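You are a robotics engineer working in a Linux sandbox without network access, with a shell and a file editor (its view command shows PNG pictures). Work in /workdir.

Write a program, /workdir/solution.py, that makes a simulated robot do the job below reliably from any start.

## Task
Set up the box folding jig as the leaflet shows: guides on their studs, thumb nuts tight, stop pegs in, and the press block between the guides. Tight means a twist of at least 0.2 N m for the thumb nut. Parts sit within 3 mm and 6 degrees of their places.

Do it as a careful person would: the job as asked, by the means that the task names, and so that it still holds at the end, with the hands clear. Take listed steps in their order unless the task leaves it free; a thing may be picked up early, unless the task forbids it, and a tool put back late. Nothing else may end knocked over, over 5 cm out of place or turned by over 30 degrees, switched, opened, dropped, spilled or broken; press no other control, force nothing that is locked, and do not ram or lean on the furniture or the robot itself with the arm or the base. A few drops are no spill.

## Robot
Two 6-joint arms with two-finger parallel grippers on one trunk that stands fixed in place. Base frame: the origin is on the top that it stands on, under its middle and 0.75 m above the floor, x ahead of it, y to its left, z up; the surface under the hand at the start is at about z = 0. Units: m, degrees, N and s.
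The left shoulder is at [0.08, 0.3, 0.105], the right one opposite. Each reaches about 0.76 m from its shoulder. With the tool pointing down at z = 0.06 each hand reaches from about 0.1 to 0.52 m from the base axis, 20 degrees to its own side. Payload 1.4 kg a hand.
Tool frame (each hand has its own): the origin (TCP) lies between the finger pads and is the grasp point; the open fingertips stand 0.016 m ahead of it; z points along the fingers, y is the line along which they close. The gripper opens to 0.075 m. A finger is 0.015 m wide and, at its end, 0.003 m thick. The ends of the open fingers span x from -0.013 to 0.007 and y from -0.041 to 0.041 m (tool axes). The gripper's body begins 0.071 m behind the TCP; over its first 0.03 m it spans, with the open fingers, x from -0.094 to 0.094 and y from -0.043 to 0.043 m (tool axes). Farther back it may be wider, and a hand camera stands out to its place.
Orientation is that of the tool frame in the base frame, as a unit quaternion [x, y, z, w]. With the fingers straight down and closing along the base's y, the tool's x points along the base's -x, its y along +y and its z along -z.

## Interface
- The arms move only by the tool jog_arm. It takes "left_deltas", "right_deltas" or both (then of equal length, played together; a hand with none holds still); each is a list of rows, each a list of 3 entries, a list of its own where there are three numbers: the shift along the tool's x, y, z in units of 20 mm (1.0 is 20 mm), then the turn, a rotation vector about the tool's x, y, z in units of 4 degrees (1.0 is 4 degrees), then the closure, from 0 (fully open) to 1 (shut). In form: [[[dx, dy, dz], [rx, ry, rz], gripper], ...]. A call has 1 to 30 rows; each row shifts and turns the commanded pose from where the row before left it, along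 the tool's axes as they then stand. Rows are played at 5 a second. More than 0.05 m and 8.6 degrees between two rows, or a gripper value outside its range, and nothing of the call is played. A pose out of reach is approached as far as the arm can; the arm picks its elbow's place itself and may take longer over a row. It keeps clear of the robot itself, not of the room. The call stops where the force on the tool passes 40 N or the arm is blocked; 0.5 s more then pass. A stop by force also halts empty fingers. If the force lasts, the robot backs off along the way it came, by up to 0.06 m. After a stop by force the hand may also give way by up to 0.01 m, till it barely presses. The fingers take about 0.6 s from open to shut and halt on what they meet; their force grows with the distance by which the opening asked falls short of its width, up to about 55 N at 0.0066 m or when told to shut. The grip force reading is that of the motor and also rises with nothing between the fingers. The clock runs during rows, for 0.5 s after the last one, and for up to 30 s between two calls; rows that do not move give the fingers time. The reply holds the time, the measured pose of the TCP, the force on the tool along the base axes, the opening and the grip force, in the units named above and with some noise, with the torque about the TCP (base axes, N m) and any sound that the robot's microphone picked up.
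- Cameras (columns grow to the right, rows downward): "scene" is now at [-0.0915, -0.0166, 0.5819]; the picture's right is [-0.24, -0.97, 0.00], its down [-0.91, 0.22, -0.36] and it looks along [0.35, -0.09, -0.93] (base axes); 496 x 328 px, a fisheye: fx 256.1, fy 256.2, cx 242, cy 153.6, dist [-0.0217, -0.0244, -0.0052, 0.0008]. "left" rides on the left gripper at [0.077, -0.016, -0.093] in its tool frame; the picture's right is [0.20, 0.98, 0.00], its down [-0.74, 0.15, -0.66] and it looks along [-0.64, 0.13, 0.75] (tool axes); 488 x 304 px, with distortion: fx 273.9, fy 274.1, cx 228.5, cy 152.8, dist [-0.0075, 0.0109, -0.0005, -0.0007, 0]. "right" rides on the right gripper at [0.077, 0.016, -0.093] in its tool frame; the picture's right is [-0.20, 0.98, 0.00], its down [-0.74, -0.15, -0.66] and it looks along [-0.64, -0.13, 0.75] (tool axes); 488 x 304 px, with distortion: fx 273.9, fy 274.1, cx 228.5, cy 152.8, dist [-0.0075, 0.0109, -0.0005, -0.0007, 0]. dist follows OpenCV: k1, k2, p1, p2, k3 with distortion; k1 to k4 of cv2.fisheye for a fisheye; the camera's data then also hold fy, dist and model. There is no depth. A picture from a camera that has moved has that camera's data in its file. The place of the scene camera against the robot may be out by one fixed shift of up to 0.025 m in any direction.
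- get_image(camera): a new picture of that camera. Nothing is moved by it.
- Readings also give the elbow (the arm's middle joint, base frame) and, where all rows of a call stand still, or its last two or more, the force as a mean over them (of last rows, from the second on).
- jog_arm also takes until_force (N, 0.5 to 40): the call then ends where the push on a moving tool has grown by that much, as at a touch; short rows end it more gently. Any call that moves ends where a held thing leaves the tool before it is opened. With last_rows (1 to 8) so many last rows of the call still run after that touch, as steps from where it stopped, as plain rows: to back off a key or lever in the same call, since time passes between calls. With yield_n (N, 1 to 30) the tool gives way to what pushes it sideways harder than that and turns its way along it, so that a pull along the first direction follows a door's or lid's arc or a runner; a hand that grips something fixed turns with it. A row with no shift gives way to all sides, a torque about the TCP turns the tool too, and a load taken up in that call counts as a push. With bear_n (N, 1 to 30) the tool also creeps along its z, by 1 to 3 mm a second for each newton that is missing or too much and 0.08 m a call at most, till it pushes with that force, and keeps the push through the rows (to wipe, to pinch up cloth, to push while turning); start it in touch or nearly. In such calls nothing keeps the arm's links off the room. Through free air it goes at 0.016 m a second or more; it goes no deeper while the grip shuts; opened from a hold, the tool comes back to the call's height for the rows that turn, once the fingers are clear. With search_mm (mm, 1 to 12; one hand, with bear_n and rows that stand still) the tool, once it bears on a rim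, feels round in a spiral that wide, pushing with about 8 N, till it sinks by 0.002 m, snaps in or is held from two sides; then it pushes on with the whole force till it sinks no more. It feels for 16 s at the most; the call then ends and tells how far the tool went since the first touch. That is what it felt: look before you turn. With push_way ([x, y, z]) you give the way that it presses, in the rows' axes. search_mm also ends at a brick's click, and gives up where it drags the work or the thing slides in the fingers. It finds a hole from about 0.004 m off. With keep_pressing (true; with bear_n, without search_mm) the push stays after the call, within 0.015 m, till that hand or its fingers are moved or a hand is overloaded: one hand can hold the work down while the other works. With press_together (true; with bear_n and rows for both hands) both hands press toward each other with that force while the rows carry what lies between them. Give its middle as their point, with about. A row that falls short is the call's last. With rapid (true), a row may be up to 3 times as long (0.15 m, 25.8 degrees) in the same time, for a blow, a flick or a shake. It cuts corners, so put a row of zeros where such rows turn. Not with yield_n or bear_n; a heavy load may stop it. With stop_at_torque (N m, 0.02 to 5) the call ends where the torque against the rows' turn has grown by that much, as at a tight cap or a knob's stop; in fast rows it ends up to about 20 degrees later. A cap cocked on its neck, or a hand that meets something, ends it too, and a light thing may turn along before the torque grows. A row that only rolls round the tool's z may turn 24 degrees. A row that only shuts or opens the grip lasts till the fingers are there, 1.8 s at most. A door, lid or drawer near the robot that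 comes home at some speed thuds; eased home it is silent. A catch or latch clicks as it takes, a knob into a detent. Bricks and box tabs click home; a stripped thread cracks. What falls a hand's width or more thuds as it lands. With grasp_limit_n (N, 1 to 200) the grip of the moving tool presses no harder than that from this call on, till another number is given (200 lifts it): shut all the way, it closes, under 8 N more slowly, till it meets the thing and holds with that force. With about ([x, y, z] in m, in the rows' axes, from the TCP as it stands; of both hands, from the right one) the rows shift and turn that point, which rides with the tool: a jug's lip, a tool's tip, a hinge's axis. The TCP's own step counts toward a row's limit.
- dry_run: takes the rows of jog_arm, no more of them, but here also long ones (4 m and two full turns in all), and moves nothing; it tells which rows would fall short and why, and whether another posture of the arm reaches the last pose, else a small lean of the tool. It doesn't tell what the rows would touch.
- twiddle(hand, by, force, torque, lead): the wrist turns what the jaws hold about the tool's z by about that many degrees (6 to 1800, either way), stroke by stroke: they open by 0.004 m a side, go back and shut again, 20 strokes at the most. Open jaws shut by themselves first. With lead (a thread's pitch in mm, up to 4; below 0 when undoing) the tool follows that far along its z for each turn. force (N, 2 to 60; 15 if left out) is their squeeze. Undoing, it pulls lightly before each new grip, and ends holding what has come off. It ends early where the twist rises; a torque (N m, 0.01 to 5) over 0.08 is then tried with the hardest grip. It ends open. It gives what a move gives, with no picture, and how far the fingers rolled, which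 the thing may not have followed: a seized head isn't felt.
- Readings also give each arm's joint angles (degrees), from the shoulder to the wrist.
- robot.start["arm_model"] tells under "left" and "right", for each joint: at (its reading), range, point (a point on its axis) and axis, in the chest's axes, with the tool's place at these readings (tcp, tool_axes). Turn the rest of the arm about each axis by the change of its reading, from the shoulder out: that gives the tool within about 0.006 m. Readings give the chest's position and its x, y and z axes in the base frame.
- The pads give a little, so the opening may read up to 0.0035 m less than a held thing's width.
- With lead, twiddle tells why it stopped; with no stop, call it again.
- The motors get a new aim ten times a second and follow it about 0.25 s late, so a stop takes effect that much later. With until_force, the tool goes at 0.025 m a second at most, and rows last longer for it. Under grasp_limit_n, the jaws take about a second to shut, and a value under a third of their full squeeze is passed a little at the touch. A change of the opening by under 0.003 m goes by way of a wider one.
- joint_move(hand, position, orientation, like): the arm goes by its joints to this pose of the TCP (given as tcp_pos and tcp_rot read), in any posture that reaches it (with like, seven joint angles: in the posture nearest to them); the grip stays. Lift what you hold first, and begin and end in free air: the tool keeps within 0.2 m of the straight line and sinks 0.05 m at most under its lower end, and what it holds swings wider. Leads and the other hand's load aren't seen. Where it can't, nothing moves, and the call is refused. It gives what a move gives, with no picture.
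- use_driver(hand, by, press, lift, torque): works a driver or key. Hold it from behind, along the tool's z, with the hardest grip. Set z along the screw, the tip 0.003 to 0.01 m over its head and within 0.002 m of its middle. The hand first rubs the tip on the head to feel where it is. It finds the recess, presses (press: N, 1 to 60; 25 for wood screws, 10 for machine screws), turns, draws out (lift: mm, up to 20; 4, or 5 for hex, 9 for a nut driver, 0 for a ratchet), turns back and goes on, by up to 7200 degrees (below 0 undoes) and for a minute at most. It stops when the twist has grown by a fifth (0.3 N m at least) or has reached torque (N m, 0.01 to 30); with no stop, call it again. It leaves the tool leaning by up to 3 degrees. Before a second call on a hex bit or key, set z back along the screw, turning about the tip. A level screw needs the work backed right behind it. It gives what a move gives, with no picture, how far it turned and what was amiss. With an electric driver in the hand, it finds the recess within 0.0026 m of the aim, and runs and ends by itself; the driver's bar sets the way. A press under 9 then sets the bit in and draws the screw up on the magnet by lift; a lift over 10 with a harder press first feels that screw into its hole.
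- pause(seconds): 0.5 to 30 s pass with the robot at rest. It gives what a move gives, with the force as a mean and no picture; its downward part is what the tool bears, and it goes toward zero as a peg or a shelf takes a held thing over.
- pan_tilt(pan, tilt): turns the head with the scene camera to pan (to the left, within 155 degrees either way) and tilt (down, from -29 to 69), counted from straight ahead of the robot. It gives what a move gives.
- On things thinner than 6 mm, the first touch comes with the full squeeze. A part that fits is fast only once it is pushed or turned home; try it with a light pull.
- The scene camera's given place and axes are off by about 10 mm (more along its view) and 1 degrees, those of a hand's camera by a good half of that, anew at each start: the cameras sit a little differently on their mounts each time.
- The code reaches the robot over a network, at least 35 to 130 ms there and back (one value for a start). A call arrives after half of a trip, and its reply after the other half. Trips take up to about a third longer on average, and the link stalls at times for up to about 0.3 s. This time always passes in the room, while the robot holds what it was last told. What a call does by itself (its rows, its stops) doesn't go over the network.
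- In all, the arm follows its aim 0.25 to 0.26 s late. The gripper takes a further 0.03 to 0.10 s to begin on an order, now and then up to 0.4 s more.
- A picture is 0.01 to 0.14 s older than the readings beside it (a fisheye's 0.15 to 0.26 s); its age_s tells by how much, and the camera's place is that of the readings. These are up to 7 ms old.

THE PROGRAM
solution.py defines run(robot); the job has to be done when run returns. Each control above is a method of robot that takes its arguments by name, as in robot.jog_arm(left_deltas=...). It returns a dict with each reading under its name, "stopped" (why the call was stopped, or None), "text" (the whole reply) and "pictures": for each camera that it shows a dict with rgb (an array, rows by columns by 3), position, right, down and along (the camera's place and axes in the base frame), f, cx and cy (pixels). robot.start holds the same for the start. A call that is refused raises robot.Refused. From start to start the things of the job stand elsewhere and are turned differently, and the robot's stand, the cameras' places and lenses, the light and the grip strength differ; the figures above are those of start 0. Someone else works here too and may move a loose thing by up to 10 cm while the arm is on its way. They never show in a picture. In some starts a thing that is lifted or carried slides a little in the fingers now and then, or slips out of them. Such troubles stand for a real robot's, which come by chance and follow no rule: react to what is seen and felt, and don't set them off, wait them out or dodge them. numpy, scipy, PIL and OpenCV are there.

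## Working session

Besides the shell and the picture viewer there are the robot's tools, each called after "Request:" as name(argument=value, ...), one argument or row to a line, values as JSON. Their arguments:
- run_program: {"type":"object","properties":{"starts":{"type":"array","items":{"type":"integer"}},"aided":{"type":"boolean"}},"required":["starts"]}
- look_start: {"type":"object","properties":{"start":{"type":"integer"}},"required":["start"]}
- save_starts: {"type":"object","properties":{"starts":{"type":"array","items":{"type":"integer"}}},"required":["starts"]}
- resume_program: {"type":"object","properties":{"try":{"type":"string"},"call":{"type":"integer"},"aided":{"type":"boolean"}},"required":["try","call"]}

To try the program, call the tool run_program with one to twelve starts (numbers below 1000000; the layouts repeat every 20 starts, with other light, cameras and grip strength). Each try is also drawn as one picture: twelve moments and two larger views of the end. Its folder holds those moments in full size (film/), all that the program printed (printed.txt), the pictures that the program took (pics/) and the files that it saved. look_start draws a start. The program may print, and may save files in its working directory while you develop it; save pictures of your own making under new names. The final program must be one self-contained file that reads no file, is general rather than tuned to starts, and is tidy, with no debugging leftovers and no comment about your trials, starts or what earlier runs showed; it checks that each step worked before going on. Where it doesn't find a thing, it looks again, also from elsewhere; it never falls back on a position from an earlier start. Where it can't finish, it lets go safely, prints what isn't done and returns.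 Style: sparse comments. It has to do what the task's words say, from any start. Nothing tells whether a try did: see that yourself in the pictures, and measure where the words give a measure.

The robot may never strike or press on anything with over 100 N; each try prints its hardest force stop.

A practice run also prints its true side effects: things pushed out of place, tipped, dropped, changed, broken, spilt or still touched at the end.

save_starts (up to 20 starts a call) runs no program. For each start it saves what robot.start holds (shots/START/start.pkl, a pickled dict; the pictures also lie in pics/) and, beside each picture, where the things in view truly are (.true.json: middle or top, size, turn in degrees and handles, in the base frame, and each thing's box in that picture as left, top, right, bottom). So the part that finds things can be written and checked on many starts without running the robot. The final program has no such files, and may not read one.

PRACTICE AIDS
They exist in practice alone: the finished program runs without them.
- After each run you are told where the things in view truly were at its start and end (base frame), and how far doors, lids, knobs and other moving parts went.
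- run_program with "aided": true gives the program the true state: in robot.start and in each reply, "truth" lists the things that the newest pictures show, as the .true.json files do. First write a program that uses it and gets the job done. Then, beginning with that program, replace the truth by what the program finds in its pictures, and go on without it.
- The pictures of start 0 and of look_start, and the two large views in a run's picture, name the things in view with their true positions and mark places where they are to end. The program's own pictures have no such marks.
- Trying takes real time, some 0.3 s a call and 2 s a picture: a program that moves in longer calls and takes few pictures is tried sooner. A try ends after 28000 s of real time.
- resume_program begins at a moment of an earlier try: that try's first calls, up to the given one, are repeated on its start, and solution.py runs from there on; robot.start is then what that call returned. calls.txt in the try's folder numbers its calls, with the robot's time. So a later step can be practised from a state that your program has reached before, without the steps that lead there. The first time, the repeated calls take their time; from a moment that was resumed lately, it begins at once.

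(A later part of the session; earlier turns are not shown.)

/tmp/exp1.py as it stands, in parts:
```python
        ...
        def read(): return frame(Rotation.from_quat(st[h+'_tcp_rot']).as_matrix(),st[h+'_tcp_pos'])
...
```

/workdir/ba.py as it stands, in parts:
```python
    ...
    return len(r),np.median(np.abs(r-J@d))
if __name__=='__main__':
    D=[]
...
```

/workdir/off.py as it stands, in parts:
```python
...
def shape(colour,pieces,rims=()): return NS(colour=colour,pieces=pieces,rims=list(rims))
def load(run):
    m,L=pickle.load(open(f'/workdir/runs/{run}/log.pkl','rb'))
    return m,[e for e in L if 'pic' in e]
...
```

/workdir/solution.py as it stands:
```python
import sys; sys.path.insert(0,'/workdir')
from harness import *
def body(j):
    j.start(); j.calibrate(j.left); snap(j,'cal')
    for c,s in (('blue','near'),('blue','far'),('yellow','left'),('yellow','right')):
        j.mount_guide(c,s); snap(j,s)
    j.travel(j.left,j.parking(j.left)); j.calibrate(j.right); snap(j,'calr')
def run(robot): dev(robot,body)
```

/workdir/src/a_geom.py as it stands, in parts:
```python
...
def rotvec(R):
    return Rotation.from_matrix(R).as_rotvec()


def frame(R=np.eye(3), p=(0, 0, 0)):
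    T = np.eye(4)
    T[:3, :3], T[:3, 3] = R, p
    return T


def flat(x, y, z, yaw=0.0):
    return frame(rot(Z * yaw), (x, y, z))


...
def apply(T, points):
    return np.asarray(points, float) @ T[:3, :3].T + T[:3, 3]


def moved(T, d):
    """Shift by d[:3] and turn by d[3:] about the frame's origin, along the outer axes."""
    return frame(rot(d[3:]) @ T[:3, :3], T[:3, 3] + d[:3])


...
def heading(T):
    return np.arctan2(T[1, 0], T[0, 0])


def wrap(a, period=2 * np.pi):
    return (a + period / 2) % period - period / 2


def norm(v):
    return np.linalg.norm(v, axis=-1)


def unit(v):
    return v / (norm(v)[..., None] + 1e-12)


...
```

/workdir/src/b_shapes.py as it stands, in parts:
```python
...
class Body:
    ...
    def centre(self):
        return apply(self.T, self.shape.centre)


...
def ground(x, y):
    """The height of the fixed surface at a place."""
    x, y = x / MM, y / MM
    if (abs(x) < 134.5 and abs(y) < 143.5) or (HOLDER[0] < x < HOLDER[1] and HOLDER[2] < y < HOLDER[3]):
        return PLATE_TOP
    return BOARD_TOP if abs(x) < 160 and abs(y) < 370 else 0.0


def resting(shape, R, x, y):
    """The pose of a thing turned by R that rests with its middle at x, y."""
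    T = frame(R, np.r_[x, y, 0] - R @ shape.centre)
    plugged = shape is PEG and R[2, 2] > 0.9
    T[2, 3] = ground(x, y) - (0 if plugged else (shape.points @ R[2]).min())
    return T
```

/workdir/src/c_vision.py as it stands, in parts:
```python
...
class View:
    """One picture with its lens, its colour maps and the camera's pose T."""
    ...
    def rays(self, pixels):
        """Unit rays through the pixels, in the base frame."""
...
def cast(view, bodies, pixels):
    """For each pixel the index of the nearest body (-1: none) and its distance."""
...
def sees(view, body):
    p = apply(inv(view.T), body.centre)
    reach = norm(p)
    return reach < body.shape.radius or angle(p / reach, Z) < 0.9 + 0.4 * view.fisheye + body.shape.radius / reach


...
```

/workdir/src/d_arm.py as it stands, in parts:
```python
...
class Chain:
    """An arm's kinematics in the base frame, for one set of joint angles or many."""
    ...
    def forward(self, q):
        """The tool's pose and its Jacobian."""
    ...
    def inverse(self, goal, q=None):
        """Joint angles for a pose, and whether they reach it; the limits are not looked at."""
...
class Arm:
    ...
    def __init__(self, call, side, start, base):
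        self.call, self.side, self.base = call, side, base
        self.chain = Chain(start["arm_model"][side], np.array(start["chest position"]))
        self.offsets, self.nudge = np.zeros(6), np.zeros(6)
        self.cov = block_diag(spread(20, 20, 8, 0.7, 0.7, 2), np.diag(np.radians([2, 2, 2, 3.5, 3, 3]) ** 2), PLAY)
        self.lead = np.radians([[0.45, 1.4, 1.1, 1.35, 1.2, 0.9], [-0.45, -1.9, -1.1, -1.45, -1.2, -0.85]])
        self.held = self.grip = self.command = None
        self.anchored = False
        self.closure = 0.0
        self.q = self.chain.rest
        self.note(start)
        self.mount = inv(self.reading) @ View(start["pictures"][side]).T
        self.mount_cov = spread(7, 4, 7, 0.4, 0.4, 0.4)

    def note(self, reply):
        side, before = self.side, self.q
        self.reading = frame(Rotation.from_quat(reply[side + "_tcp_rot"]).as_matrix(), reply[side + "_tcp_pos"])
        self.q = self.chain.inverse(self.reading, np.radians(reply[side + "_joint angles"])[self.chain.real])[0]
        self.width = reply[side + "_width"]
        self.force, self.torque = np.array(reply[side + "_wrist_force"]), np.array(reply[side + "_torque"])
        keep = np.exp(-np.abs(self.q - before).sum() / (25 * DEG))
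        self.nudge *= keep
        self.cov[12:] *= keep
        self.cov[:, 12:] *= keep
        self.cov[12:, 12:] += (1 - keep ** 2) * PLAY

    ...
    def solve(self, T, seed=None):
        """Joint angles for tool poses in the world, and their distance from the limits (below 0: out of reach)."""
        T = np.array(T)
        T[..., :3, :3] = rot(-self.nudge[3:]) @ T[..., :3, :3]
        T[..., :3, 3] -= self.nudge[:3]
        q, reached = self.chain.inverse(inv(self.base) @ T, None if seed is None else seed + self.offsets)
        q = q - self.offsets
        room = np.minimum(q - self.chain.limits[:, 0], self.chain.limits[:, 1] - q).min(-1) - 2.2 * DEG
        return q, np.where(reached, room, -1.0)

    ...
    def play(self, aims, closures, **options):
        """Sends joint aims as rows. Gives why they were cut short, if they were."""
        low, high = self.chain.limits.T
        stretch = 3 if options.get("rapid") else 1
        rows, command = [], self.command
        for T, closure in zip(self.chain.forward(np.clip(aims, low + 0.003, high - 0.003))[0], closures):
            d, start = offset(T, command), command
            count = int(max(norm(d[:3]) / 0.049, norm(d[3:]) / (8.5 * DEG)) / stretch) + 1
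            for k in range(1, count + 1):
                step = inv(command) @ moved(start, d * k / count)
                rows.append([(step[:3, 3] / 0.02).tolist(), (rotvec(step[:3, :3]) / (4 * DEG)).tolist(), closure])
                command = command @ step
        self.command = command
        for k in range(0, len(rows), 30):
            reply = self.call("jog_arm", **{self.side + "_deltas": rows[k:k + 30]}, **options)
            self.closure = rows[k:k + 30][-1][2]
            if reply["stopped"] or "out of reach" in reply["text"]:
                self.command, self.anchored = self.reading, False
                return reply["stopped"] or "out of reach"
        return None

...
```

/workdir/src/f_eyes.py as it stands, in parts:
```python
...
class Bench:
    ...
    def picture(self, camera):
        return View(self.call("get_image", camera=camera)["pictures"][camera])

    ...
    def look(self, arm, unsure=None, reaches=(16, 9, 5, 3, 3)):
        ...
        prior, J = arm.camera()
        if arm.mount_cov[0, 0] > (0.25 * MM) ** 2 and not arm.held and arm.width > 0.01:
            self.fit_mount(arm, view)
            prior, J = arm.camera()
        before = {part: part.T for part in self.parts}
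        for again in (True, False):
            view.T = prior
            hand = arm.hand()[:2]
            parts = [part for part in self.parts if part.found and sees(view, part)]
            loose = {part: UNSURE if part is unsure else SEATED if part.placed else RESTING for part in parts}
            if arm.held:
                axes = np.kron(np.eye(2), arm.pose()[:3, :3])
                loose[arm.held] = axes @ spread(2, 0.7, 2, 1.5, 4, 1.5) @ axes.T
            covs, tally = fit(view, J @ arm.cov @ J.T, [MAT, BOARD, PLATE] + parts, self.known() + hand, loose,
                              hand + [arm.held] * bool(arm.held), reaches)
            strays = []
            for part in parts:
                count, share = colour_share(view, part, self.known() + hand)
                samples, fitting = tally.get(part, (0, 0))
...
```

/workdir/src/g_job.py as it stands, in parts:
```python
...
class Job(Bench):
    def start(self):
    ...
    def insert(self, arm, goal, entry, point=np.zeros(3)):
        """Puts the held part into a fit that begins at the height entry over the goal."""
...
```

Request:
run_program(
  starts=[7,3,12,1],
  aided=true,
)

```text
start 7: the program ran to its end; ended at 15 s after 10 calls; force stops 0; side effects: none; picture: runs/008_start7/film.png
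truly, at the start (base frame, m): blue guide middle [0.438, 0.255, 0.03], turned -87.0 degrees; blue guide middle [0.433, 0.363, 0.03], turned -96.0 degrees; yellow guide middle [0.308, 0.264, 0.03], turned -93.0 degrees; yellow guide middle [0.308, 0.367, 0.03], turned -83.0 degrees; stop peg middle [0.25, -0.172, 0.032], turned 90.0 degrees; stop peg middle [0.25, -0.238, 0.032], turned 90.0 degrees; wooden press block middle [0.435, -0.205, 0.041], turned -90.0 degrees; thumb nut middle [0.317, -0.132, 0.016], turned 90.0 degrees; thumb nut middle [0.317, -0.184, 0.016], turned 90.0 degrees; thumb nut middle [0.317, -0.236, 0.016], turned 90.0 degrees; thumb nut middle [0.317, -0.288, 0.016], turned 90.0 degrees; jig plate middle [0.365, 0.055, 0.025], turned -90.0 degrees; white parts board middle [0.365, 0.055, 0.01], turned -90.0 degrees; jig leaflet middle [0.622, 0.055, 0.133], turned -90.0 degrees
truly, at the end (base frame, m): blue guide middle [0.438, 0.255, 0.03], turned -87.0 degrees; yellow guide middle [0.308, 0.264, 0.03], turned -93.0 degrees; stop peg middle [0.25, -0.172, 0.032], turned 90.0 degrees; stop peg middle [0.25, -0.238, 0.032], turned 90.0 degrees; wooden press block middle [0.435, -0.205, 0.041], turned -90.0 degrees; thumb nut middle [0.317, -0.132, 0.016], turned 90.0 degrees; thumb nut middle [0.317, -0.184, 0.016], turned 90.0 degrees; thumb nut middle [0.317, -0.236, 0.016], turned 90.0 degrees; thumb nut middle [0.317, -0.288, 0.016], turned 90.0 degrees; jig plate middle [0.365, 0.055, 0.025], turned -90.0 degrees; white parts board middle [0.365, 0.055, 0.01], turned -90.0 degrees; jig leaflet middle [0.622, 0.055, 0.133], turned -90.0 degrees
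[8 9s] survey [('blue g', [72.0, 201.0]), ('blue g', [66.0, 310.0]), ('yellow', [-59.0, 210.0]), ('yellow', [-62.0, 313.0]), ('press ', [68.0, -260.0]), ('thumb ', [-50.0, -188.0]), ('thumb ', [-50.0, -292.0]), ('thumb ', [-50.0, -344.0]), ('thumb ', [-50.0, -240.0]), ('stop p', [-119.0, -227.0]), ('stop p', [-117.0, -294.0])]
[10 15s]   look left [23.54  7.61 -3.66  3.76  0.41 -2.1 ] mat 143/144 board 55/98 press block 49/60 nut 19/20 nut 13/15 stop peg 16/16 stop peg 11/11 LOST thumb nut LOST thumb nut
Traceback (most recent call last):
  File "/workdir/harness.py", line 64, in dev
    body(job)
    ~~~~^^^^^
  File "solution.py", line 4, in body
    j.start(); j.calibrate(j.left); snap(j,'cal')
               ~~~~~~~~~~~^^^^^^^^
  File "/workdir/src/g_job.py", line 50, in calibrate
    arm.follow([q], width=width)
    ~~~~~~~~~~^^^^^^^^^^^^^^^^^^
  File "/workdir/src/d_arm.py", line 181, in follow
    stopped = self.play(np.array(aims), [closure] * len(aims), **options)
  File "/workdir/src/d_arm.py", line 148, in play
    d, start = offset(T, command), command
               ~~~~~~^^^^^^^^^^^^
  File "/workdir/src/a_geom.py", line 48, in offset
    return np.r_[A[:3, 3] - B[:3, 3], rotvec(A[:3, :3] @ B[:3, :3].T)]
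                                      ~~~~~~^^^^^^^^^^^^^^^^^^^^^^^^^
  File "/workdir/src/a_geom.py", line 20, in rotvec
    return Rotation.from_matrix(R).as_rotvec()
           ~~~~~~~~~~~~~~~~~~~~^^^
  File "scipy/spatial/transform/_rotation.pyx", line 1143, in scipy.spatial.transform._rotation.Rotation.from_matrix
ValueError: Non-positive determinant (left-handed or null coordinate frame) in rotation matrix 0: [[ 0.  0. -0.]
 [ 0.  0. -0.]
 [ 0.  0. -0.]].
[10 15s] END real 15 cpu 2

start 3: the program ran to its end; ended at 15 s after 10 calls; force stops 0; side effects: none; picture: runs/008_start3/film.png
truly, at the start (base frame, m): blue guide middle [0.388, 0.314, 0.03], turned -6.0 degrees; blue guide middle [0.383, 0.413, 0.03], turned -96.0 degrees; yellow guide middle [0.258, 0.314, 0.03], turned -93.0 degrees; yellow guide middle [0.258, 0.417, 0.03], turned -83.0 degrees; stop peg middle [0.2, -0.122, 0.032], turned 90.0 degrees; stop peg middle [0.2, -0.188, 0.032], turned 90.0 degrees; wooden press block middle [0.385, -0.155, 0.041], turned -90.0 degrees; thumb nut middle [0.247, -0.069, 0.016], turned -145.0 degrees; thumb nut middle [0.267, -0.134, 0.016], turned 90.0 degrees; thumb nut middle [0.267, -0.186, 0.016], turned 90.0 degrees; thumb nut middle [0.267, -0.238, 0.016], turned 90.0 degrees; jig plate middle [0.315, 0.105, 0.025], turned -90.0 degrees; white parts board middle [0.315, 0.105, 0.01], turned -90.0 degrees; jig leaflet middle [0.572, 0.105, 0.133], turned -90.0 degrees
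truly, at the end (base frame, m): blue guide middle [0.388, 0.314, 0.03], turned -6.0 degrees; blue guide middle [0.383, 0.413, 0.03], turned -96.0 degrees; yellow guide middle [0.258, 0.314, 0.03], turned -93.0 degrees; yellow guide middle [0.258, 0.417, 0.03], turned -83.0 degrees; stop peg middle [0.2, -0.122, 0.032], turned 90.0 degrees; stop peg middle [0.2, -0.188, 0.032], turned 90.0 degrees; wooden press block middle [0.385, -0.155, 0.041], turned -90.0 degrees; thumb nut middle [0.247, -0.069, 0.016], turned -145.0 degrees; thumb nut middle [0.267, -0.134, 0.016], turned 90.0 degrees; thumb nut middle [0.267, -0.186, 0.016], turned 90.0 degrees; thumb nut middle [0.267, -0.238, 0.016], turned 90.0 degrees; jig plate middle [0.315, 0.105, 0.025], turned -90.0 degrees; white parts board middle [0.315, 0.105, 0.01], turned -90.0 degrees; jig leaflet middle [0.572, 0.105, 0.133], turned -90.0 degrees
[8 9s] survey [('blue g', [73.0, 210.0]), ('blue g', [67.0, 310.0]), ('yellow', [-59.0, 313.0]), ('yellow', [-59.0, 211.0]), ('press ', [67.0, -261.0]), ('thumb ', [-50.0, -345.0]), ('thumb ', [-50.0, -292.0]), ('thumb ', [-70.0, -175.0]), ('thumb ', [-50.0, -240.0]), ('stop p', [-118.0, -294.0]), ('stop p', [-117.0, -228.0])]
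[10 15s]   look left [16.07  7.24 -1.68 -0.57 -1.17  0.29] mat 133/133 board 61/99 press block 48/58 nut 22/22 nut 13/14 nut 13/13 nut 6/12 stop peg 20/20 stop peg 10/10
Traceback (most recent call last):
  File "/workdir/harness.py", line 64, in dev
    body(job)
    ~~~~^^^^^
  File "solution.py", line 4, in body
    j.start(); j.calibrate(j.left); snap(j,'cal')
               ~~~~~~~~~~~^^^^^^^^
  File "/workdir/src/g_job.py", line 50, in calibrate
    arm.follow([q], width=width)
    ~~~~~~~~~~^^^^^^^^^^^^^^^^^^
  File "/workdir/src/d_arm.py", line 181, in follow
    stopped = self.play(np.array(aims), [closure] * len(aims), **options)
  File "/workdir/src/d_arm.py", line 148, in play
    d, start = offset(T, command), command
               ~~~~~~^^^^^^^^^^^^
  File "/workdir/src/a_geom.py", line 48, in offset
    return np.r_[A[:3, 3] - B[:3, 3], rotvec(A[:3, :3] @ B[:3, :3].T)]
                                      ~~~~~~^^^^^^^^^^^^^^^^^^^^^^^^^
  File "/workdir/src/a_geom.py", line 20, in rotvec
    return Rotation.from_matrix(R).as_rotvec()
           ~~~~~~~~~~~~~~~~~~~~^^^
  File "scipy/spatial/transform/_rotation.pyx", line 1143, in scipy.spatial.transform._rotation.Rotation.from_matrix
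ValueError: Non-positive determinant (left-handed or null coordinate frame) in rotation matrix 0: [[ 1.97e+08  2.88e+08 -7.40e+06]
 [ 6.93e+08  1.01e+09 -2.60e+07]
 [ 7.63e+06  1.12e+07 -2.81e+05]].
[10 15s] END real 15 cpu 2

start 12: the program ran to its end; ended at 15 s after 10 calls; force stops 0; side effects: none; picture: runs/008_start12/film.png
truly, at the start (base frame, m): blue guide middle [0.433, 0.216, 0.03], turned -86.0 degrees; blue guide middle [0.433, 0.313, 0.03], turned -96.0 degrees; yellow guide middle [0.324, 0.23, 0.03], turned -112.0 degrees; yellow guide middle [0.308, 0.317, 0.03], turned -83.0 degrees; stop peg middle [0.25, -0.222, 0.032], turned 90.0 degrees; stop peg middle [0.25, -0.288, 0.032], turned 90.0 degrees; wooden press block middle [0.435, -0.255, 0.041], turned -90.0 degrees; thumb nut middle [0.317, -0.182, 0.016], turned 90.0 degrees; thumb nut middle [0.317, -0.234, 0.016], turned 90.0 degrees; thumb nut middle [0.317, -0.286, 0.016], turned 90.0 degrees; thumb nut middle [0.317, -0.338, 0.016], turned 90.0 degrees; jig plate middle [0.365, 0.005, 0.025], turned -90.0 degrees; white parts board middle [0.365, 0.005, 0.01], turned -90.0 degrees; jig leaflet middle [0.622, 0.005, 0.133], turned -90.0 degrees
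truly, at the end (base frame, m): blue guide middle [0.433, 0.216, 0.03], turned -86.0 degrees; yellow guide middle [0.324, 0.23, 0.03], turned -112.0 degrees; stop peg middle [0.25, -0.222, 0.032], turned 90.0 degrees; stop peg middle [0.25, -0.288, 0.032], turned 90.0 degrees; wooden press block middle [0.435, -0.255, 0.041], turned -90.0 degrees; thumb nut middle [0.317, -0.182, 0.016], turned 90.0 degrees; thumb nut middle [0.317, -0.234, 0.016], turned 90.0 degrees; thumb nut middle [0.317, -0.286, 0.016], turned 90.0 degrees; thumb nut middle [0.317, -0.338, 0.016], turned 90.0 degrees; jig plate middle [0.365, 0.005, 0.025], turned -90.0 degrees; white parts board middle [0.365, 0.005, 0.01], turned -90.0 degrees; jig leaflet middle [0.622, 0.005, 0.133], turned -90.0 degrees
[8 9s] survey [('blue g', [67.0, 212.0]), ('blue g', [66.0, 310.0]), ('yellow', [-45.0, 226.0]), ('yellow', [-60.0, 316.0]), ('press ', [68.0, -260.0]), ('thumb ', [-50.0, -188.0]), ('thumb ', [-50.0, -293.0]), ('thumb ', [-50.0, -240.0]), ('thumb ', [-50.0, -344.0]), ('stop p', [-118.0, -294.0]), ('stop p', [-118.0, -228.0])]
[10 15s]   look left [13.06 19.62 -6.42  3.08  3.68  1.46] mat 210/213 board 61/112 press block 48/66 nut 16/19 nut 9/16 stop peg 17/17 stop peg 11/11 LOST thumb nut LOST thumb nut
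Traceback (most recent call last):
  File "/workdir/harness.py", line 64, in dev
    body(job)
    ~~~~^^^^^
  File "solution.py", line 4, in body
    j.start(); j.calibrate(j.left); snap(j,'cal')
               ~~~~~~~~~~~^^^^^^^^
  File "/workdir/src/g_job.py", line 50, in calibrate
    arm.follow([q], width=width)
    ~~~~~~~~~~^^^^^^^^^^^^^^^^^^
  File "/workdir/src/d_arm.py", line 181, in follow
    stopped = self.play(np.array(aims), [closure] * len(aims), **options)
  File "/workdir/src/d_arm.py", line 152, in play
    rows.append([(step[:3, 3] / 0.02).tolist(), (rotvec(step[:3, :3]) / (4 * DEG)).tolist(), closure])
                                                 ~~~~~~^^^^^^^^^^^^^^
  File "/workdir/src/a_geom.py", line 20, in rotvec
    return Rotation.from_matrix(R).as_rotvec()
           ~~~~~~~~~~~~~~~~~~~~^^^
  File "scipy/spatial/transform/_rotation.pyx", line 1143, in scipy.spatial.transform._rotation.Rotation.from_matrix
ValueError: Non-positive determinant (left-handed or null coordinate frame) in rotation matrix 0: [[5.23e+24 1.25e+24 5.59e+25]
 [1.25e+24 2.99e+23 1.34e+25]
 [5.59e+25 1.34e+25 5.98e+26]].
[10 15s] END real 15 cpu 3

start 1: the program ran to its end; ended at 16 s after 10 calls; force stops 0; side effects: none; picture: runs/008_start1/film.png
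truly, at the start (base frame, m): blue guide middle [0.444, 0.263, 0.03], turned 32.0 degrees; blue guide middle [0.433, 0.363, 0.03], turned -96.0 degrees; yellow guide middle [0.346, 0.254, 0.03], turned 144.0 degrees; yellow guide middle [0.308, 0.367, 0.03], turned -83.0 degrees; stop peg middle [0.25, -0.172, 0.032], turned 90.0 degrees; stop peg middle [0.25, -0.238, 0.032], turned 90.0 degrees; wooden press block middle [0.435, -0.205, 0.041], turned -90.0 degrees; thumb nut middle [0.329, -0.133, 0.016], turned -136.0 degrees; thumb nut middle [0.317, -0.184, 0.016], turned 90.0 degrees; thumb nut middle [0.317, -0.236, 0.016], turned 90.0 degrees; thumb nut middle [0.317, -0.288, 0.016], turned 90.0 degrees; jig plate middle [0.365, 0.055, 0.025], turned -90.0 degrees; white parts board middle [0.365, 0.055, 0.01], turned -90.0 degrees; jig leaflet middle [0.622, 0.055, 0.133], turned -90.0 degrees
truly, at the end (base frame, m): blue guide middle [0.444, 0.263, 0.03], turned 32.0 degrees; yellow guide middle [0.346, 0.254, 0.03], turned 144.0 degrees; stop peg middle [0.25, -0.172, 0.032], turned 90.0 degrees; stop peg middle [0.25, -0.238, 0.032], turned 90.0 degrees; wooden press block middle [0.435, -0.205, 0.041], turned -90.0 degrees; thumb nut middle [0.329, -0.133, 0.016], turned -136.0 degrees; thumb nut middle [0.317, -0.184, 0.016], turned 90.0 degrees; thumb nut middle [0.317, -0.236, 0.016], turned 90.0 degrees; thumb nut middle [0.317, -0.288, 0.016], turned 90.0 degrees; jig plate middle [0.365, 0.055, 0.025], turned -90.0 degrees; white parts board middle [0.365, 0.055, 0.01], turned -90.0 degrees; jig leaflet middle [0.622, 0.055, 0.133], turned -90.0 degrees
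[8 9s] survey [('blue g', [67.0, 309.0]), ('blue g', [79.0, 209.0]), ('yellow', [-59.0, 313.0]), ('yellow', [-22.0, 199.0]), ('press ', [67.0, -260.0]), ('thumb ', [-50.0, -292.0]), ('thumb ', [-38.0, -189.0]), ('thumb ', [-50.0, -240.0]), ('thumb ', [-51.0, -344.0]), ('stop p', [-117.0, -228.0]), ('stop p', [-117.0, -294.0])]
[10 16s]   look left [21.76 -0.48 -3.43 -0.65  1.15 -2.99] mat 133/134 board 56/98 press block 50/63 nut 17/20 nut 10/15 stop peg 15/16 stop peg 12/12 LOST thumb nut LOST thumb nut
Traceback (most recent call last):
  File "/workdir/harness.py", line 64, in dev
    body(job)
    ~~~~^^^^^
  File "solution.py", line 4, in body
    j.start(); j.calibrate(j.left); snap(j,'cal')
               ~~~~~~~~~~~^^^^^^^^
  File "/workdir/src/g_job.py", line 50, in calibrate
    arm.follow([q], width=width)
    ~~~~~~~~~~^^^^^^^^^^^^^^^^^^
  File "/workdir/src/d_arm.py", line 181, in follow
    stopped = self.play(np.array(aims), [closure] * len(aims), **options)
  File "/workdir/src/d_arm.py", line 152, in play
    rows.append([(step[:3, 3] / 0.02).tolist(), (rotvec(step[:3, :3]) / (4 * DEG)).tolist(), closure])
                                                 ~~~~~~^^^^^^^^^^^^^^
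  File "/workdir/src/a_geom.py", line 20, in rotvec
    return Rotation.from_matrix(R).as_rotvec()
           ~~~~~~~~~~~~~~~~~~~~^^^
  File "scipy/spatial/transform/_rotation.pyx", line 1143, in scipy.spatial.transform._rotation.Rotation.from_matrix
ValueError: Non-positive determinant (left-handed or null coordinate frame) in rotation matrix 0: [[ 0.  0. -0.]
 [ 0.  0. -0.]
 [-0. -0.  0.]].
[10 16s] END real 15 cpu 2
```

```bash
cd /workdir; python - <<'E'
s=open('src/d_arm.py').read()
s=s.replace('''                step = inv(command) @ moved(start, d * k / count)
                rows.append([(step[:3, 3] / 0.02).tolist(), (rotvec(step[:3, :3]) / (4 * DEG)).tolist(), closure])
                command = command @ step
        self.command = command
''','''                after = T if k == count else moved(start, d * k / count)
                step, command = inv(command) @ after, after
                rows.append([(step[:3, 3] / 0.02).tolist(), (rotvec(step[:3, :3]) / (4 * DEG)).tolist(), closure])
        self.command = command
''')
open('src/d_arm.py','w').write(s)
s=open('src/f_eyes.py').read()
s=s.replace('''            parts = [part for part in self.parts if part.found and sees(view, part)]
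''','''            parts = [part for part in self.parts if part.found and sees(view, part)
                     and norm(part.centre - prior[:3, 3]) < 0.22 + part.shape.radius]
''')
open('src/f_eyes.py','w').write(s)
E
cat > fake.py <<'E'
"""A crude offline stand-in for the robot, to catch logic errors."""
import sys,pickle,json,os
sys.path.insert(0,'/workdir/src')
from d_arm import *
COL=dict(grey=(200,198,195),steel=(135,135,140),green=(35,85,60),blue=(35,75,150),yellow=(200,150,30),red=(180,40,40),wood=(190,140,85),dark=(50,48,48),white=(215,213,210),table=(170,120,70),paper=(200,200,190))
class Fake:
    class Refused(Exception): pass
    def __init__(s,k,seed=0,events=None):
        s.rng=r=np.random.default_rng(seed+k); d=s.d=pickle.load(open(f'/workdir/shots/{k}/start.pkl','rb')); s.t=0.; s.n=0; s.events=events
        tr=json.load(open(f'/workdir/shots/{k}/pics/000_scene.true.json'))['things']+json.load(open(f'/workdir/shots/{k}/pics/000_left.true.json'))['things']
        P=np.array([x for x in tr if x['name']=='jig plate'][0]['centre']); s.base=flat(-P[0],-P[1],0); s.parts=[]
        for x in {tuple(x['centre']):x for x in tr}.values():
            n=x['name']; sh=GUIDES[n.split()[0]] if 'guide' in n else NUT if 'nut' in n else PEG if 'peg' in n else BLOCK if 'block' in n else None
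            if sh: s.parts.append(Body(sh,resting(sh,rot(Z*(x['yaw']-90)*DEG)@rot(Y*x['tilt']*DEG),*(x['centre']-P)[:2]),n))
        if sum(p.shape is GUIDES['yellow'] for p in s.parts)<2: s.parts.append(Body(GUIDES['yellow'],resting(GUIDES['yellow'],rot(Z*-173*DEG),-0.057,0.312),'yellow guide'))
        s.A={}
        for h in ('left','right'):
            a=s.A[h]=type('A',(),{})(); a.c=Chain(d['arm_model'][h],np.array([0,0,0.105])); a.off=r.normal(0,1,6)*np.radians([1,1,1,3,2,2]); a.base=moved(s.base,r.normal(0,1,6)*[.01,.01,.003,.003,.003,.01])
            a.cmd=frame(Rotation.from_quat(d[h+'_tcp_rot']).as_matrix(),d[h+'_tcp_pos']); a.q=a.c.inverse(a.cmd)[0]; a.w=0.075; a.held=None; a.M0=inv(a.cmd)@View(d['pictures'][h]).T
            a.M=moved(a.M0,r.normal(0,1,6)*[.005,.003,.005,.004,.004,.004]); a.hi=np.radians([.45,1.45,1,1.45,1.2,.85])*r.uniform(.8,1.1,6); a.lo=-a.hi*[1,1.4,1,1,1,1]; a.tz=0
        s.scene=pickle.load(open('/workdir/shots/7/start.pkl','rb'))['pictures']['scene']
        s.start={**d,**s.reply()}
    def tool(s,a): return a.base@a.c.forward(a.q+a.off)[0]
    def reply(s,stopped=None,text=''):
        s.n+=1; s.t+=0.6; o=dict(stopped=stopped,text=text,time_s=s.t)
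        for h,a in s.A.items():
            T=a.c.forward(a.q)[0]; o.update({h+'_tcp_pos':np.round(T[:3,3],4),h+'_tcp_rot':np.round(Rotation.from_matrix(T[:3,:3]).as_quat(),3),h+'_joint angles':np.insert(np.degrees(a.q),2,0),h+'_width':a.w,h+'_wrist_force':[0,0,0],h+'_torque':[0,0,a.tz],h+'_grip_force':0})
        if s.events: s.events(s)
        return o
    def floor(s,b):
        x,y=b.T[:2,3]; low=apply(b.T,b.shape.points)[:,2].min(); g=ground(*b.centre[:2])
        stud=min(np.hypot(x-a*MM,y-c*MM) for a,c,_ in STUDS.values()); hole=min(np.hypot(x-a*MM,y-c*MM) for a,c in list(PEG_HOLES.values())+[(-115,-227),(-115,-293)])
        if b.shape is NUT and stud<0.012: return max(0.028,0.0395-getattr(b,'run',0)) if stud<0.0015 or getattr(b,'run',0)>0 else 0.041
        if b.shape is PEG and hole<(0.0015 if b.T[2,3]>0.027 else 0.006) and b.T[2,2]>0.9: return 0.02
        if b.shape in GUIDES.values() and 0.0015<stud<0.012 and b.T[2,3]>0.037: return 0.041
        return g+b.T[2,3]-low
    def drop(s,a):
        b,a.held=a.held,None; R=min([rot(np.cross(b.T[:3,:3]@r[2],Z)) for r in b.shape.rests],key=lambda R:norm(rotvec(R))) if b.shape is not PEG or b.T[2,2]>0.9 else rot(np.cross(b.T[:3,2],unit(b.T[:3,2]*[1,1,0])))
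        b.T=frame(R@b.T[:3,:3],b.T[:3,3]); b.T[2,3]=s.floor(b)
    def step(s,a,g):
        qc,ok=a.c.inverse(a.cmd,a.q); bad=not ok or np.any(qc<a.c.limits[:,0]) or np.any(qc>a.c.limits[:,1])
        q=np.clip(a.q,qc-a.hi,qc-a.lo); a.q=q+(q!=a.q)*s.rng.normal(0,1,6)*np.radians([.06,.15,.15,.15,.08,.1]); s.t+=0.2; w=0.075*(1-g)
        if a.held:
            b=a.held; y0=heading(b.T)
            for _ in range(200):
                b.T=s.tool(a)@a.grip
                if b.shape is NUT and abs(b.T[2,3]-s.floor(b))<0.002 and 0.027<b.T[2,3]<0.0405 and _==0: b.run=getattr(b,'run',0)-wrap(heading(b.T)-y0)/(2*np.pi)*0.006
                if b.T[2,3]>=s.floor(b)-1e-4: break
                a.q[1]-=0.03*DEG
            if w>a.w+0.003: s.drop(a)
            else: return bad
        T=s.tool(a)
        for b in s.parts:
            p=apply(inv(T)@b.T,np.vstack([b.shape.skin,(b.shape.skin+np.roll(b.shape.skin,40,0))/2])) if b.shape not in GUIDES.values() else apply(inv(T)@b.T,np.mgrid[-52:-38:2.7,-20:20:2,9:24:2].reshape(3,-1).T*MM)
            p=p[(np.abs(p[:,0])<0.007)&(p[:,2]<0.0127)&(p[:,2]>-0.015)&(np.abs(p[:,1])<a.w/2+0.002)]
            if len(p) and w<np.ptp(p[:,1]):
                a.held=b; a.grip=flat(0,-(p[:,1].max()+p[:,1].min())/2,0)@inv(T)@b.T; w=np.ptp(p[:,1])-0.002
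        a.w=w
        return bad
    def jog_arm(s,left_deltas=None,right_deltas=None,rapid=False,**k):
        for h,rows in (('left',left_deltas),('right',right_deltas)):
            a=s.A[h]; assert len(rows or [])<=30
            for d,r,g in rows or []:
                assert norm(d)*0.02<=0.05*(1+2*rapid) and norm(r)*4<=8.6*(1+2*rapid) and 0<=g<=1,(d,r,g)
                a.cmd=a.cmd@frame(rot(np.array(r)*4*DEG),np.array(d)*0.02)
                if s.step(a,g): return s.reply(None,'out of reach')
        return s.reply()
    def joint_move(s,hand,position,orientation):
        a=s.A[hand]; a.cmd=frame(Rotation.from_quat(orientation).as_matrix(),position); s.step(a,1-a.w/0.075); return s.reply()
    def pause(s,seconds): return s.reply()
    def pan_tilt(s,pan,tilt): return s.reply()
    def get_image(s,camera):
        pic=dict(s.scene if camera=='scene' else s.d['pictures'][camera]); v=View(pic); s.n+=1
        if camera=='scene': v.T=moved(s.base@v.T,np.array([.008,-.01,.005,.01,-.01,.01]))
        else:
            a=s.A[camera]; T=a.c.forward(a.q)[0]@a.M0; pic.update(position=T[:3,3],right=T[:3,0],down=T[:3,1],along=T[:3,2]); v.T=s.tool(a)@a.M
        B=FIXED+[TABLE,LEAFLET]+s.parts+[Body(FINGERS[k],s.tool(a)@flat(0,k*a.w/2,0)) for a in s.A.values() for k in (1,-1)]
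        px=np.mgrid[:v.size[1],:v.size[0]][::-1].reshape(2,-1).T.astype(float); B=[b for b in B if sees(v,b)]
        i,dep=cast(v,B,px); im=np.array([COL[b.shape.colour] for b in B]+[(150,150,150)],float)[i]
        W=v.T[:3,3]+v.rays(px)*np.minimum(dep,9)[:,None]
        for k,b in enumerate(B):
            for ring,_ in b.shape.rims:
                j=np.flatnonzero(i==k); im[j[norm(apply(inv(b.T),W[j])-ring.mean(0))<norm(ring[0]-ring.mean(0))]]*=0.4
        im=cv2.GaussianBlur((im.reshape(*v.size[::-1],3)/255)**2.2,(0,0),0.7)**(1/2.2)*255
        pic['rgb']=np.clip(im+s.rng.normal(0,2,im.shape),0,255).astype(np.uint8)
        return dict(pictures={camera:pic})
if __name__=='__main__':
    import importlib.util
    sp=importlib.util.spec_from_file_location('sol',sys.argv[2] if len(sys.argv)>2 else '/workdir/solution.py'); m=importlib.util.module_from_spec(sp); sp.loader.exec_module(m)
    os.makedirs('/tmp/fk'+sys.argv[1],exist_ok=True); os.chdir('/tmp/fk'+sys.argv[1]); os.system('rm -f *')
    f=Fake(int(sys.argv[1])); m.run(f)
    for p in f.parts: print(p.name,np.round(p.T[:3,3]*1000,1),round(np.degrees(heading(p.T))),round(p.T[2,2],3))
E
time python fake.py 7 | cut -c1-200
```

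```text
[1 1s] TEXT pan_tilt None ['']
[2 2s] TEXT pause None ['']
[4 3s] TEXT joint_move None ['']
[5 5s] TEXT jog_arm None ['']
[6 6s] TEXT joint_move None ['']
[7 9s] TEXT jog_arm None ['']
[8 9s] survey [('blue g', [73.0, 200.0]), ('blue g', [68.0, 308.0]), ('yellow', [-57.0, 209.0]), ('yellow', [-57.0, 312.0]), ('press ', [70.0, -260.0]), ('thumb ', [-48.0, -187.0]), ('thumb ', [-48.0,
[9 14s] TEXT jog_arm None ['']
[10 14s]   look left [-10.68   2.02  -3.78  -2.69  -1.15  -2.53] mat 138/139 board 74/133 plate 0/8
[11 18s] TEXT jog_arm None ['']
[12 18s]   look left [ 0.11  0.2   0.04  0.12 -0.06  0.02] mat 163/164 board 20/66
[13 21s] TEXT jog_arm None ['']
[14 21s]   look left [ 0.24  0.2  -0.26  0.01 -0.01  0.03] mat 159/159 board 19/80 plate 0/18
[14 21s] SNAP cal
[14 21s] plan blue guide 0.5507 [ 14.12  33.74  71.03  77.81  91.05 -70.44]
[15 26s] TEXT jog_arm None ['']
[16 26s]   look left [ 0.16  0.46 -0.01 -0.01 -0.02 -0.01] mat 73/73 board 0/110 blue 185/185 yellow 19/19
[17 28s] TEXT jog_arm None ['']
[18 30s] TEXT jog_arm None ['']
[19 32s] TEXT jog_arm None ['']
[20 32s]   look left [-0.02  0.12 -0.08  0.04 -0.02 -0.  ] mat 22/22 board 0/55 blue 233/233
[20 32s] at part [ 0.78 -0.28  3.14 -0.06 -0.39 -0.19]
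[21 33s] TEXT jog_arm None ['']
[22 35s] TEXT jog_arm None ['']
[23 36s] TEXT jog_arm None ['']
[23 36s] width 0.01154
[24 38s] TEXT jog_arm None ['']
[25 41s] TEXT jog_arm None ['']
[26 41s]   look left [-0.1   0.04  0.04 -0.   -0.01  0.01] mat 108/108 board 48/84 plate 0/6 blue 195/195
[27 42s] TEXT jog_arm None ['']
[28 42s]   look left [-0.05  0.03  0.04  0.02 -0.01 -0.03] mat 102/102 board 47/83 plate 0/7 blue 195/195
[28 42s] hover [ 0.62 -0.39 24.71 -0.15 -0.2  -0.03] grip [ -0.27 -45.2   24.81]
[29 44s] TEXT jog_arm None ['']
[29 44s] sunk [-0.8   1.42 13.83  1.53  1.05 -0.1 ] [0 0 0]
[30 46s] TEXT jog_arm None ['']
[30 46s] seat [ 1.05 -1.84  0.6  -0.95 -0.7  -0.03] [0 0 0]
[31 47s] TEXT jog_arm None ['']
[32 48s] TEXT jog_arm None ['']
[33 50s] TEXT jog_arm None ['']
[34 50s]   look left [-0.1  -0.05 -0.02 -0.02  0.01 -0.01] mat 102/102 board 47/81 plate 0/6 blue 153/153
[34 50s] placed [ 0.99 -1.9  -0.03 -0.07  0.05 -0.09]
[34 50s] SNAP near
[34 50s] plan blue guide 0.9165 [ -7.28  28.69  77.57  73.2  102.54  77.42]
[35 56s] TEXT jog_arm None ['']
[36 56s]   look left [ 0.15  0.41 -0.03  0.04 -0.06 -0.02] board 73/101 blue 192/193 yellow 61/61
[37 59s] TEXT jog_arm None ['']
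[38 59s]   look left [ 0.03  0.15  0.03 -0.   -0.02  0.  ] board 52/83 blue 234/234 yellow 48/48
[38 59s] at part [ 0.64  0.19  1.05  0.08 -0.16  0.08]
[39 60s] TEXT jog_arm None ['']
[39 60s] width 0.01154
[40 62s] TEXT jog_arm None ['']
[41 68s] TEXT jog_arm None ['']
[42 68s]   look left [ 0.02 -0.08  0.13  0.01  0.07 -0.05] mat 147/147 board 32/46 blue 5/8 blue 188/189
[43 70s] TEXT jog_arm None ['']
[44 70s]   look left [ 0.07 -0.04  0.01 -0.03 -0.04  0.03] mat 152/152 board 28/42 blue 186/186
[44 70s] hover [ 0.63 -0.6  23.32 -0.08 -0.03  0.1 ] grip [ 3.19 45.17 25.06]
[44 70s] trim [-0.39  0.44]
[45 71s] TEXT jog_arm None ['']
[45 71s] trim [ 0.27 -0.05]
[46 71s]   look left [-0.06  0.05 -0.01  0.04 -0.02  0.01] mat 145/145 board 29/44 blue 185/185
[46 71s] hover [-0.08 -0.04 23.17 -0.05  0.12  0.08] grip [ 3.19 45.17 25.07]
[47 73s] TEXT jog_arm None ['']
[47 73s] sunk [-1.26  0.79 13.05  0.74  1.11  0.07] [0 0 0]
[48 75s] TEXT jog_arm None ['']
[48 75s] seat [ 0.95 -0.92  0.69 -0.46 -0.48 -0.1 ] [0 0 0]
[49 76s] TEXT jog_arm None ['']
[50 77s] TEXT jog_arm None ['']
[51 79s] TEXT jog_arm None ['']
[52 79s]   look left [ 0.   -0.09  0.03 -0.   -0.02  0.  ] mat 128/128 board 29/60 plate 0/8 blue 7/12 blue 168/168
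[52 79s] placed [ 1.01 -0.91  0.02  0.03  0.   -0.1 ]
[52 79s] SNAP far
[52 79s] plan yellow guide 0.5686 [-20.04   4.08 110.77  67.73  91.04  78.6 ]
[53 86s] TEXT jog_arm None ['']
[54 86s]   look left [ 0.16  0.    0.15 -0.06  0.   -0.02] board 97/97 yellow 162/163
[55 88s] TEXT jog_arm None ['']
[56 88s]   look left [-0.   -0.1   0.    0.03 -0.02  0.03] board 70/70 yellow 198/201
[56 88s] at part [ 0.49  0.56  0.12  0.02 -0.1  -0.13]
[57 89s] TEXT jog_arm None ['']
[57 89s] width 0.01154
[58 91s] TEXT jog_arm None ['']
[59 96s] TEXT jog_arm None ['']
[60 96s]   look left [-0.07  0.05  0.14  0.03  0.    0.01] mat 118/118 board 12/44 blue 105/106 yellow 57/57 yellow 176/176
[61 97s] TEXT jog_arm None ['']
[62 99s] TEXT jog_arm None ['']
[63 99s]   look left [ 0.04 -0.06  0.1  -0.01  0.   -0.03] mat 113/113 board 10/39 blue 104/107 yellow 42/43 yellow 177/178
[63 99s] hover [-1.13  1.06 23.97  0.17  0.31 -0.04] grip [-0.59 45.21 25.16]
[63 99s] trim [ 1.63 -1.31]
[64 101s] TEXT jog_arm None ['']
[64 101s] trim [ 0.16 -0.21]
[65 101s]   look left [-0.02 -0.01 -0.01 -0.03  0.03 -0.  ] mat 108/108 board 9/38 blue 105/107 yellow 39/40 yellow 176/177
[65 101s] hover [ 0.31 -0.05 23.53 -0.06 -0.04 -0.02] grip [-0.59 45.21 25.16]
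[66 102s] TEXT jog_arm None ['']
[66 102s] sunk [-1.59  0.8  13.35  0.71  1.58 -0.01] [0 0 0]
[67 104s] TEXT jog_arm None ['']
[67 104s] seat [ 0.34 -0.09  0.46 -0.5  -0.75 -0.02] [0 0 0]
[68 105s] TEXT jog_arm None ['']
[69 106s] TEXT jog_arm None ['']
[70 108s] TEXT jog_arm None ['']
[71 108s]   look left [ 0.01  0.    0.06 -0.01 -0.04 -0.01] mat 102/102 board 12/51 blue 96/96 yellow 54/54 yellow 139/139
[71 108s] placed [ 0.24 -0.06  0.07 -0.01  0.01 -0.08]
[71 108s] SNAP left
[71 108s] plan yellow guide 0.9136 [ 12.21   1.85 111.99  66.88  79.28 -78.81]
[72 113s] TEXT jog_arm None ['']
[73 113s]   look left [-0.16 -0.01 -0.01 -0.04 -0.01  0.02] mat 30/30 board 118/186 plate 0/8 yellow 176/176 yellow 55/55
[74 115s] TEXT jog_arm None ['']
[75 116s] TEXT jog_arm None ['']
[76 116s]   look left [-0.16  0.03  0.    0.01  0.04  0.01] mat 23/23 board 86/99 yellow 210/212 yellow 51/52
[76 116s] at part [ 0.28  0.17  1.63 -0.03 -0.31  0.04]
[77 118s] TEXT jog_arm None ['']
[77 118s] width 0.01156
[78 119s] TEXT jog_arm None ['']
[79 124s] TEXT jog_arm None ['']
[80 124s]   look left [-0.06  0.08 -0.02 -0.   -0.14  0.04] mat 103/111 board 0/38 plate 0/9 blue 20/20 blue 65/66 yellow 179/179 yellow 32/37 press block 76/76
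[81 126s] TEXT jog_arm None ['']
[82 128s] TEXT jog_arm None ['']
[83 128s]   look left [-0.04  0.02  0.05 -0.06 -0.   -0.09] mat 103/108 board 0/36 plate 0/9 blue 17/22 blue 58/58 yellow 179/179 yellow 41/42 press block 73/73
[83 128s] hover [-1.08  0.01 22.32  0.18  0.24 -0.  ] grip [  3.45 -45.16  24.6 ]
[83 128s] trim [ 1.2  -0.13]
[84 129s] TEXT jog_arm None ['']
[84 129s] trim [ 0.82 -1.23]
[85 131s] TEXT jog_arm None ['']
[85 131s] trim [-0.06 -0.24]
[86 131s]   look left [-0.06 -0.04  0.    0.01 -0.01 -0.01] mat 107/107 board 0/35 plate 0/9 blue 23/23 blue 60/61 yellow 179/179 yellow 39/39 press block 72/72
[86 131s] hover [ 0.12  0.07 22.36  0.19 -0.09 -0.  ] grip [  3.46 -45.16  24.6 ]
[87 133s] TEXT jog_arm None ['']
[87 133s] sunk [-0.93  1.07 11.96  1.1   0.85 -0.02] [0 0 0]
[88 135s] TEXT jog_arm None ['']
[88 135s] seat [ 0.08 -1.27  0.51 -0.46 -0.28 -0.06] [0 0 0]
[89 135s] TEXT jog_arm None ['']
[90 137s] TEXT jog_arm None ['']
[91 139s] TEXT jog_arm None ['']
[92 139s]   look left [-0.02  0.1  -0.23 -0.06 -0.14  0.02] mat 96/98 board 0/40 plate 0/7 blue 16/16 blue 54/54 yellow 155/155 yellow 32/34 press block 79/79
[92 139s] placed [ 0.11 -1.26  0.19 -0.16  0.04 -0.06]
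[92 139s] SNAP right
[93 143s] TEXT jog_arm None ['']
[94 147s] TEXT jog_arm None ['']
[95 147s]   look right [-26.28   4.46   8.2    3.38  -2.38  -1.18] mat 143/159 board 6/47 plate 0/6 blue 49/49 yellow 99/99 yellow 77/77
[96 149s] TEXT jog_arm None ['']
[97 149s]   look right [ 1.01  0.76  1.07  0.   -0.18 -0.06] mat 92/92 board 40/53 plate 0/16 blue 67/67 yellow 78/78
[98 152s] TEXT jog_arm None ['']
[99 152s]   look right [-0.09 -0.25 -0.15  0.25 -0.2  -0.08] mat 140/140 board 83/136 blue 109/119 blue 136/137 yellow 39/39
[99 152s] SNAP calr
[99 152s] END real 18 cpu 29
blue guide [-113.5   -1.9   20. ] 180 1.0
blue guide [115.5  -1.   20. ] 0 1.0
yellow guide [   0.3 -124.7   20. ] -90 1.0
yellow guide [  0.3 123.4  20. ] 90 1.0
stop peg [-115. -227.   20.] 0 1.0
stop peg [-115. -293.   20.] 0 1.0
wooden press block [  70. -260.    8.] -180 1.0
thumb nut [ -48. -187.    8.] 0 1.0
thumb nut [ -48. -239.    8.] 0 1.0
thumb nut [ -48. -291.    8.] 0 1.0
thumb nut [ -48. -343.    8.] 0 1.0
real	0m18.634s
user	0m27.570s
sys	0m1.151s
```

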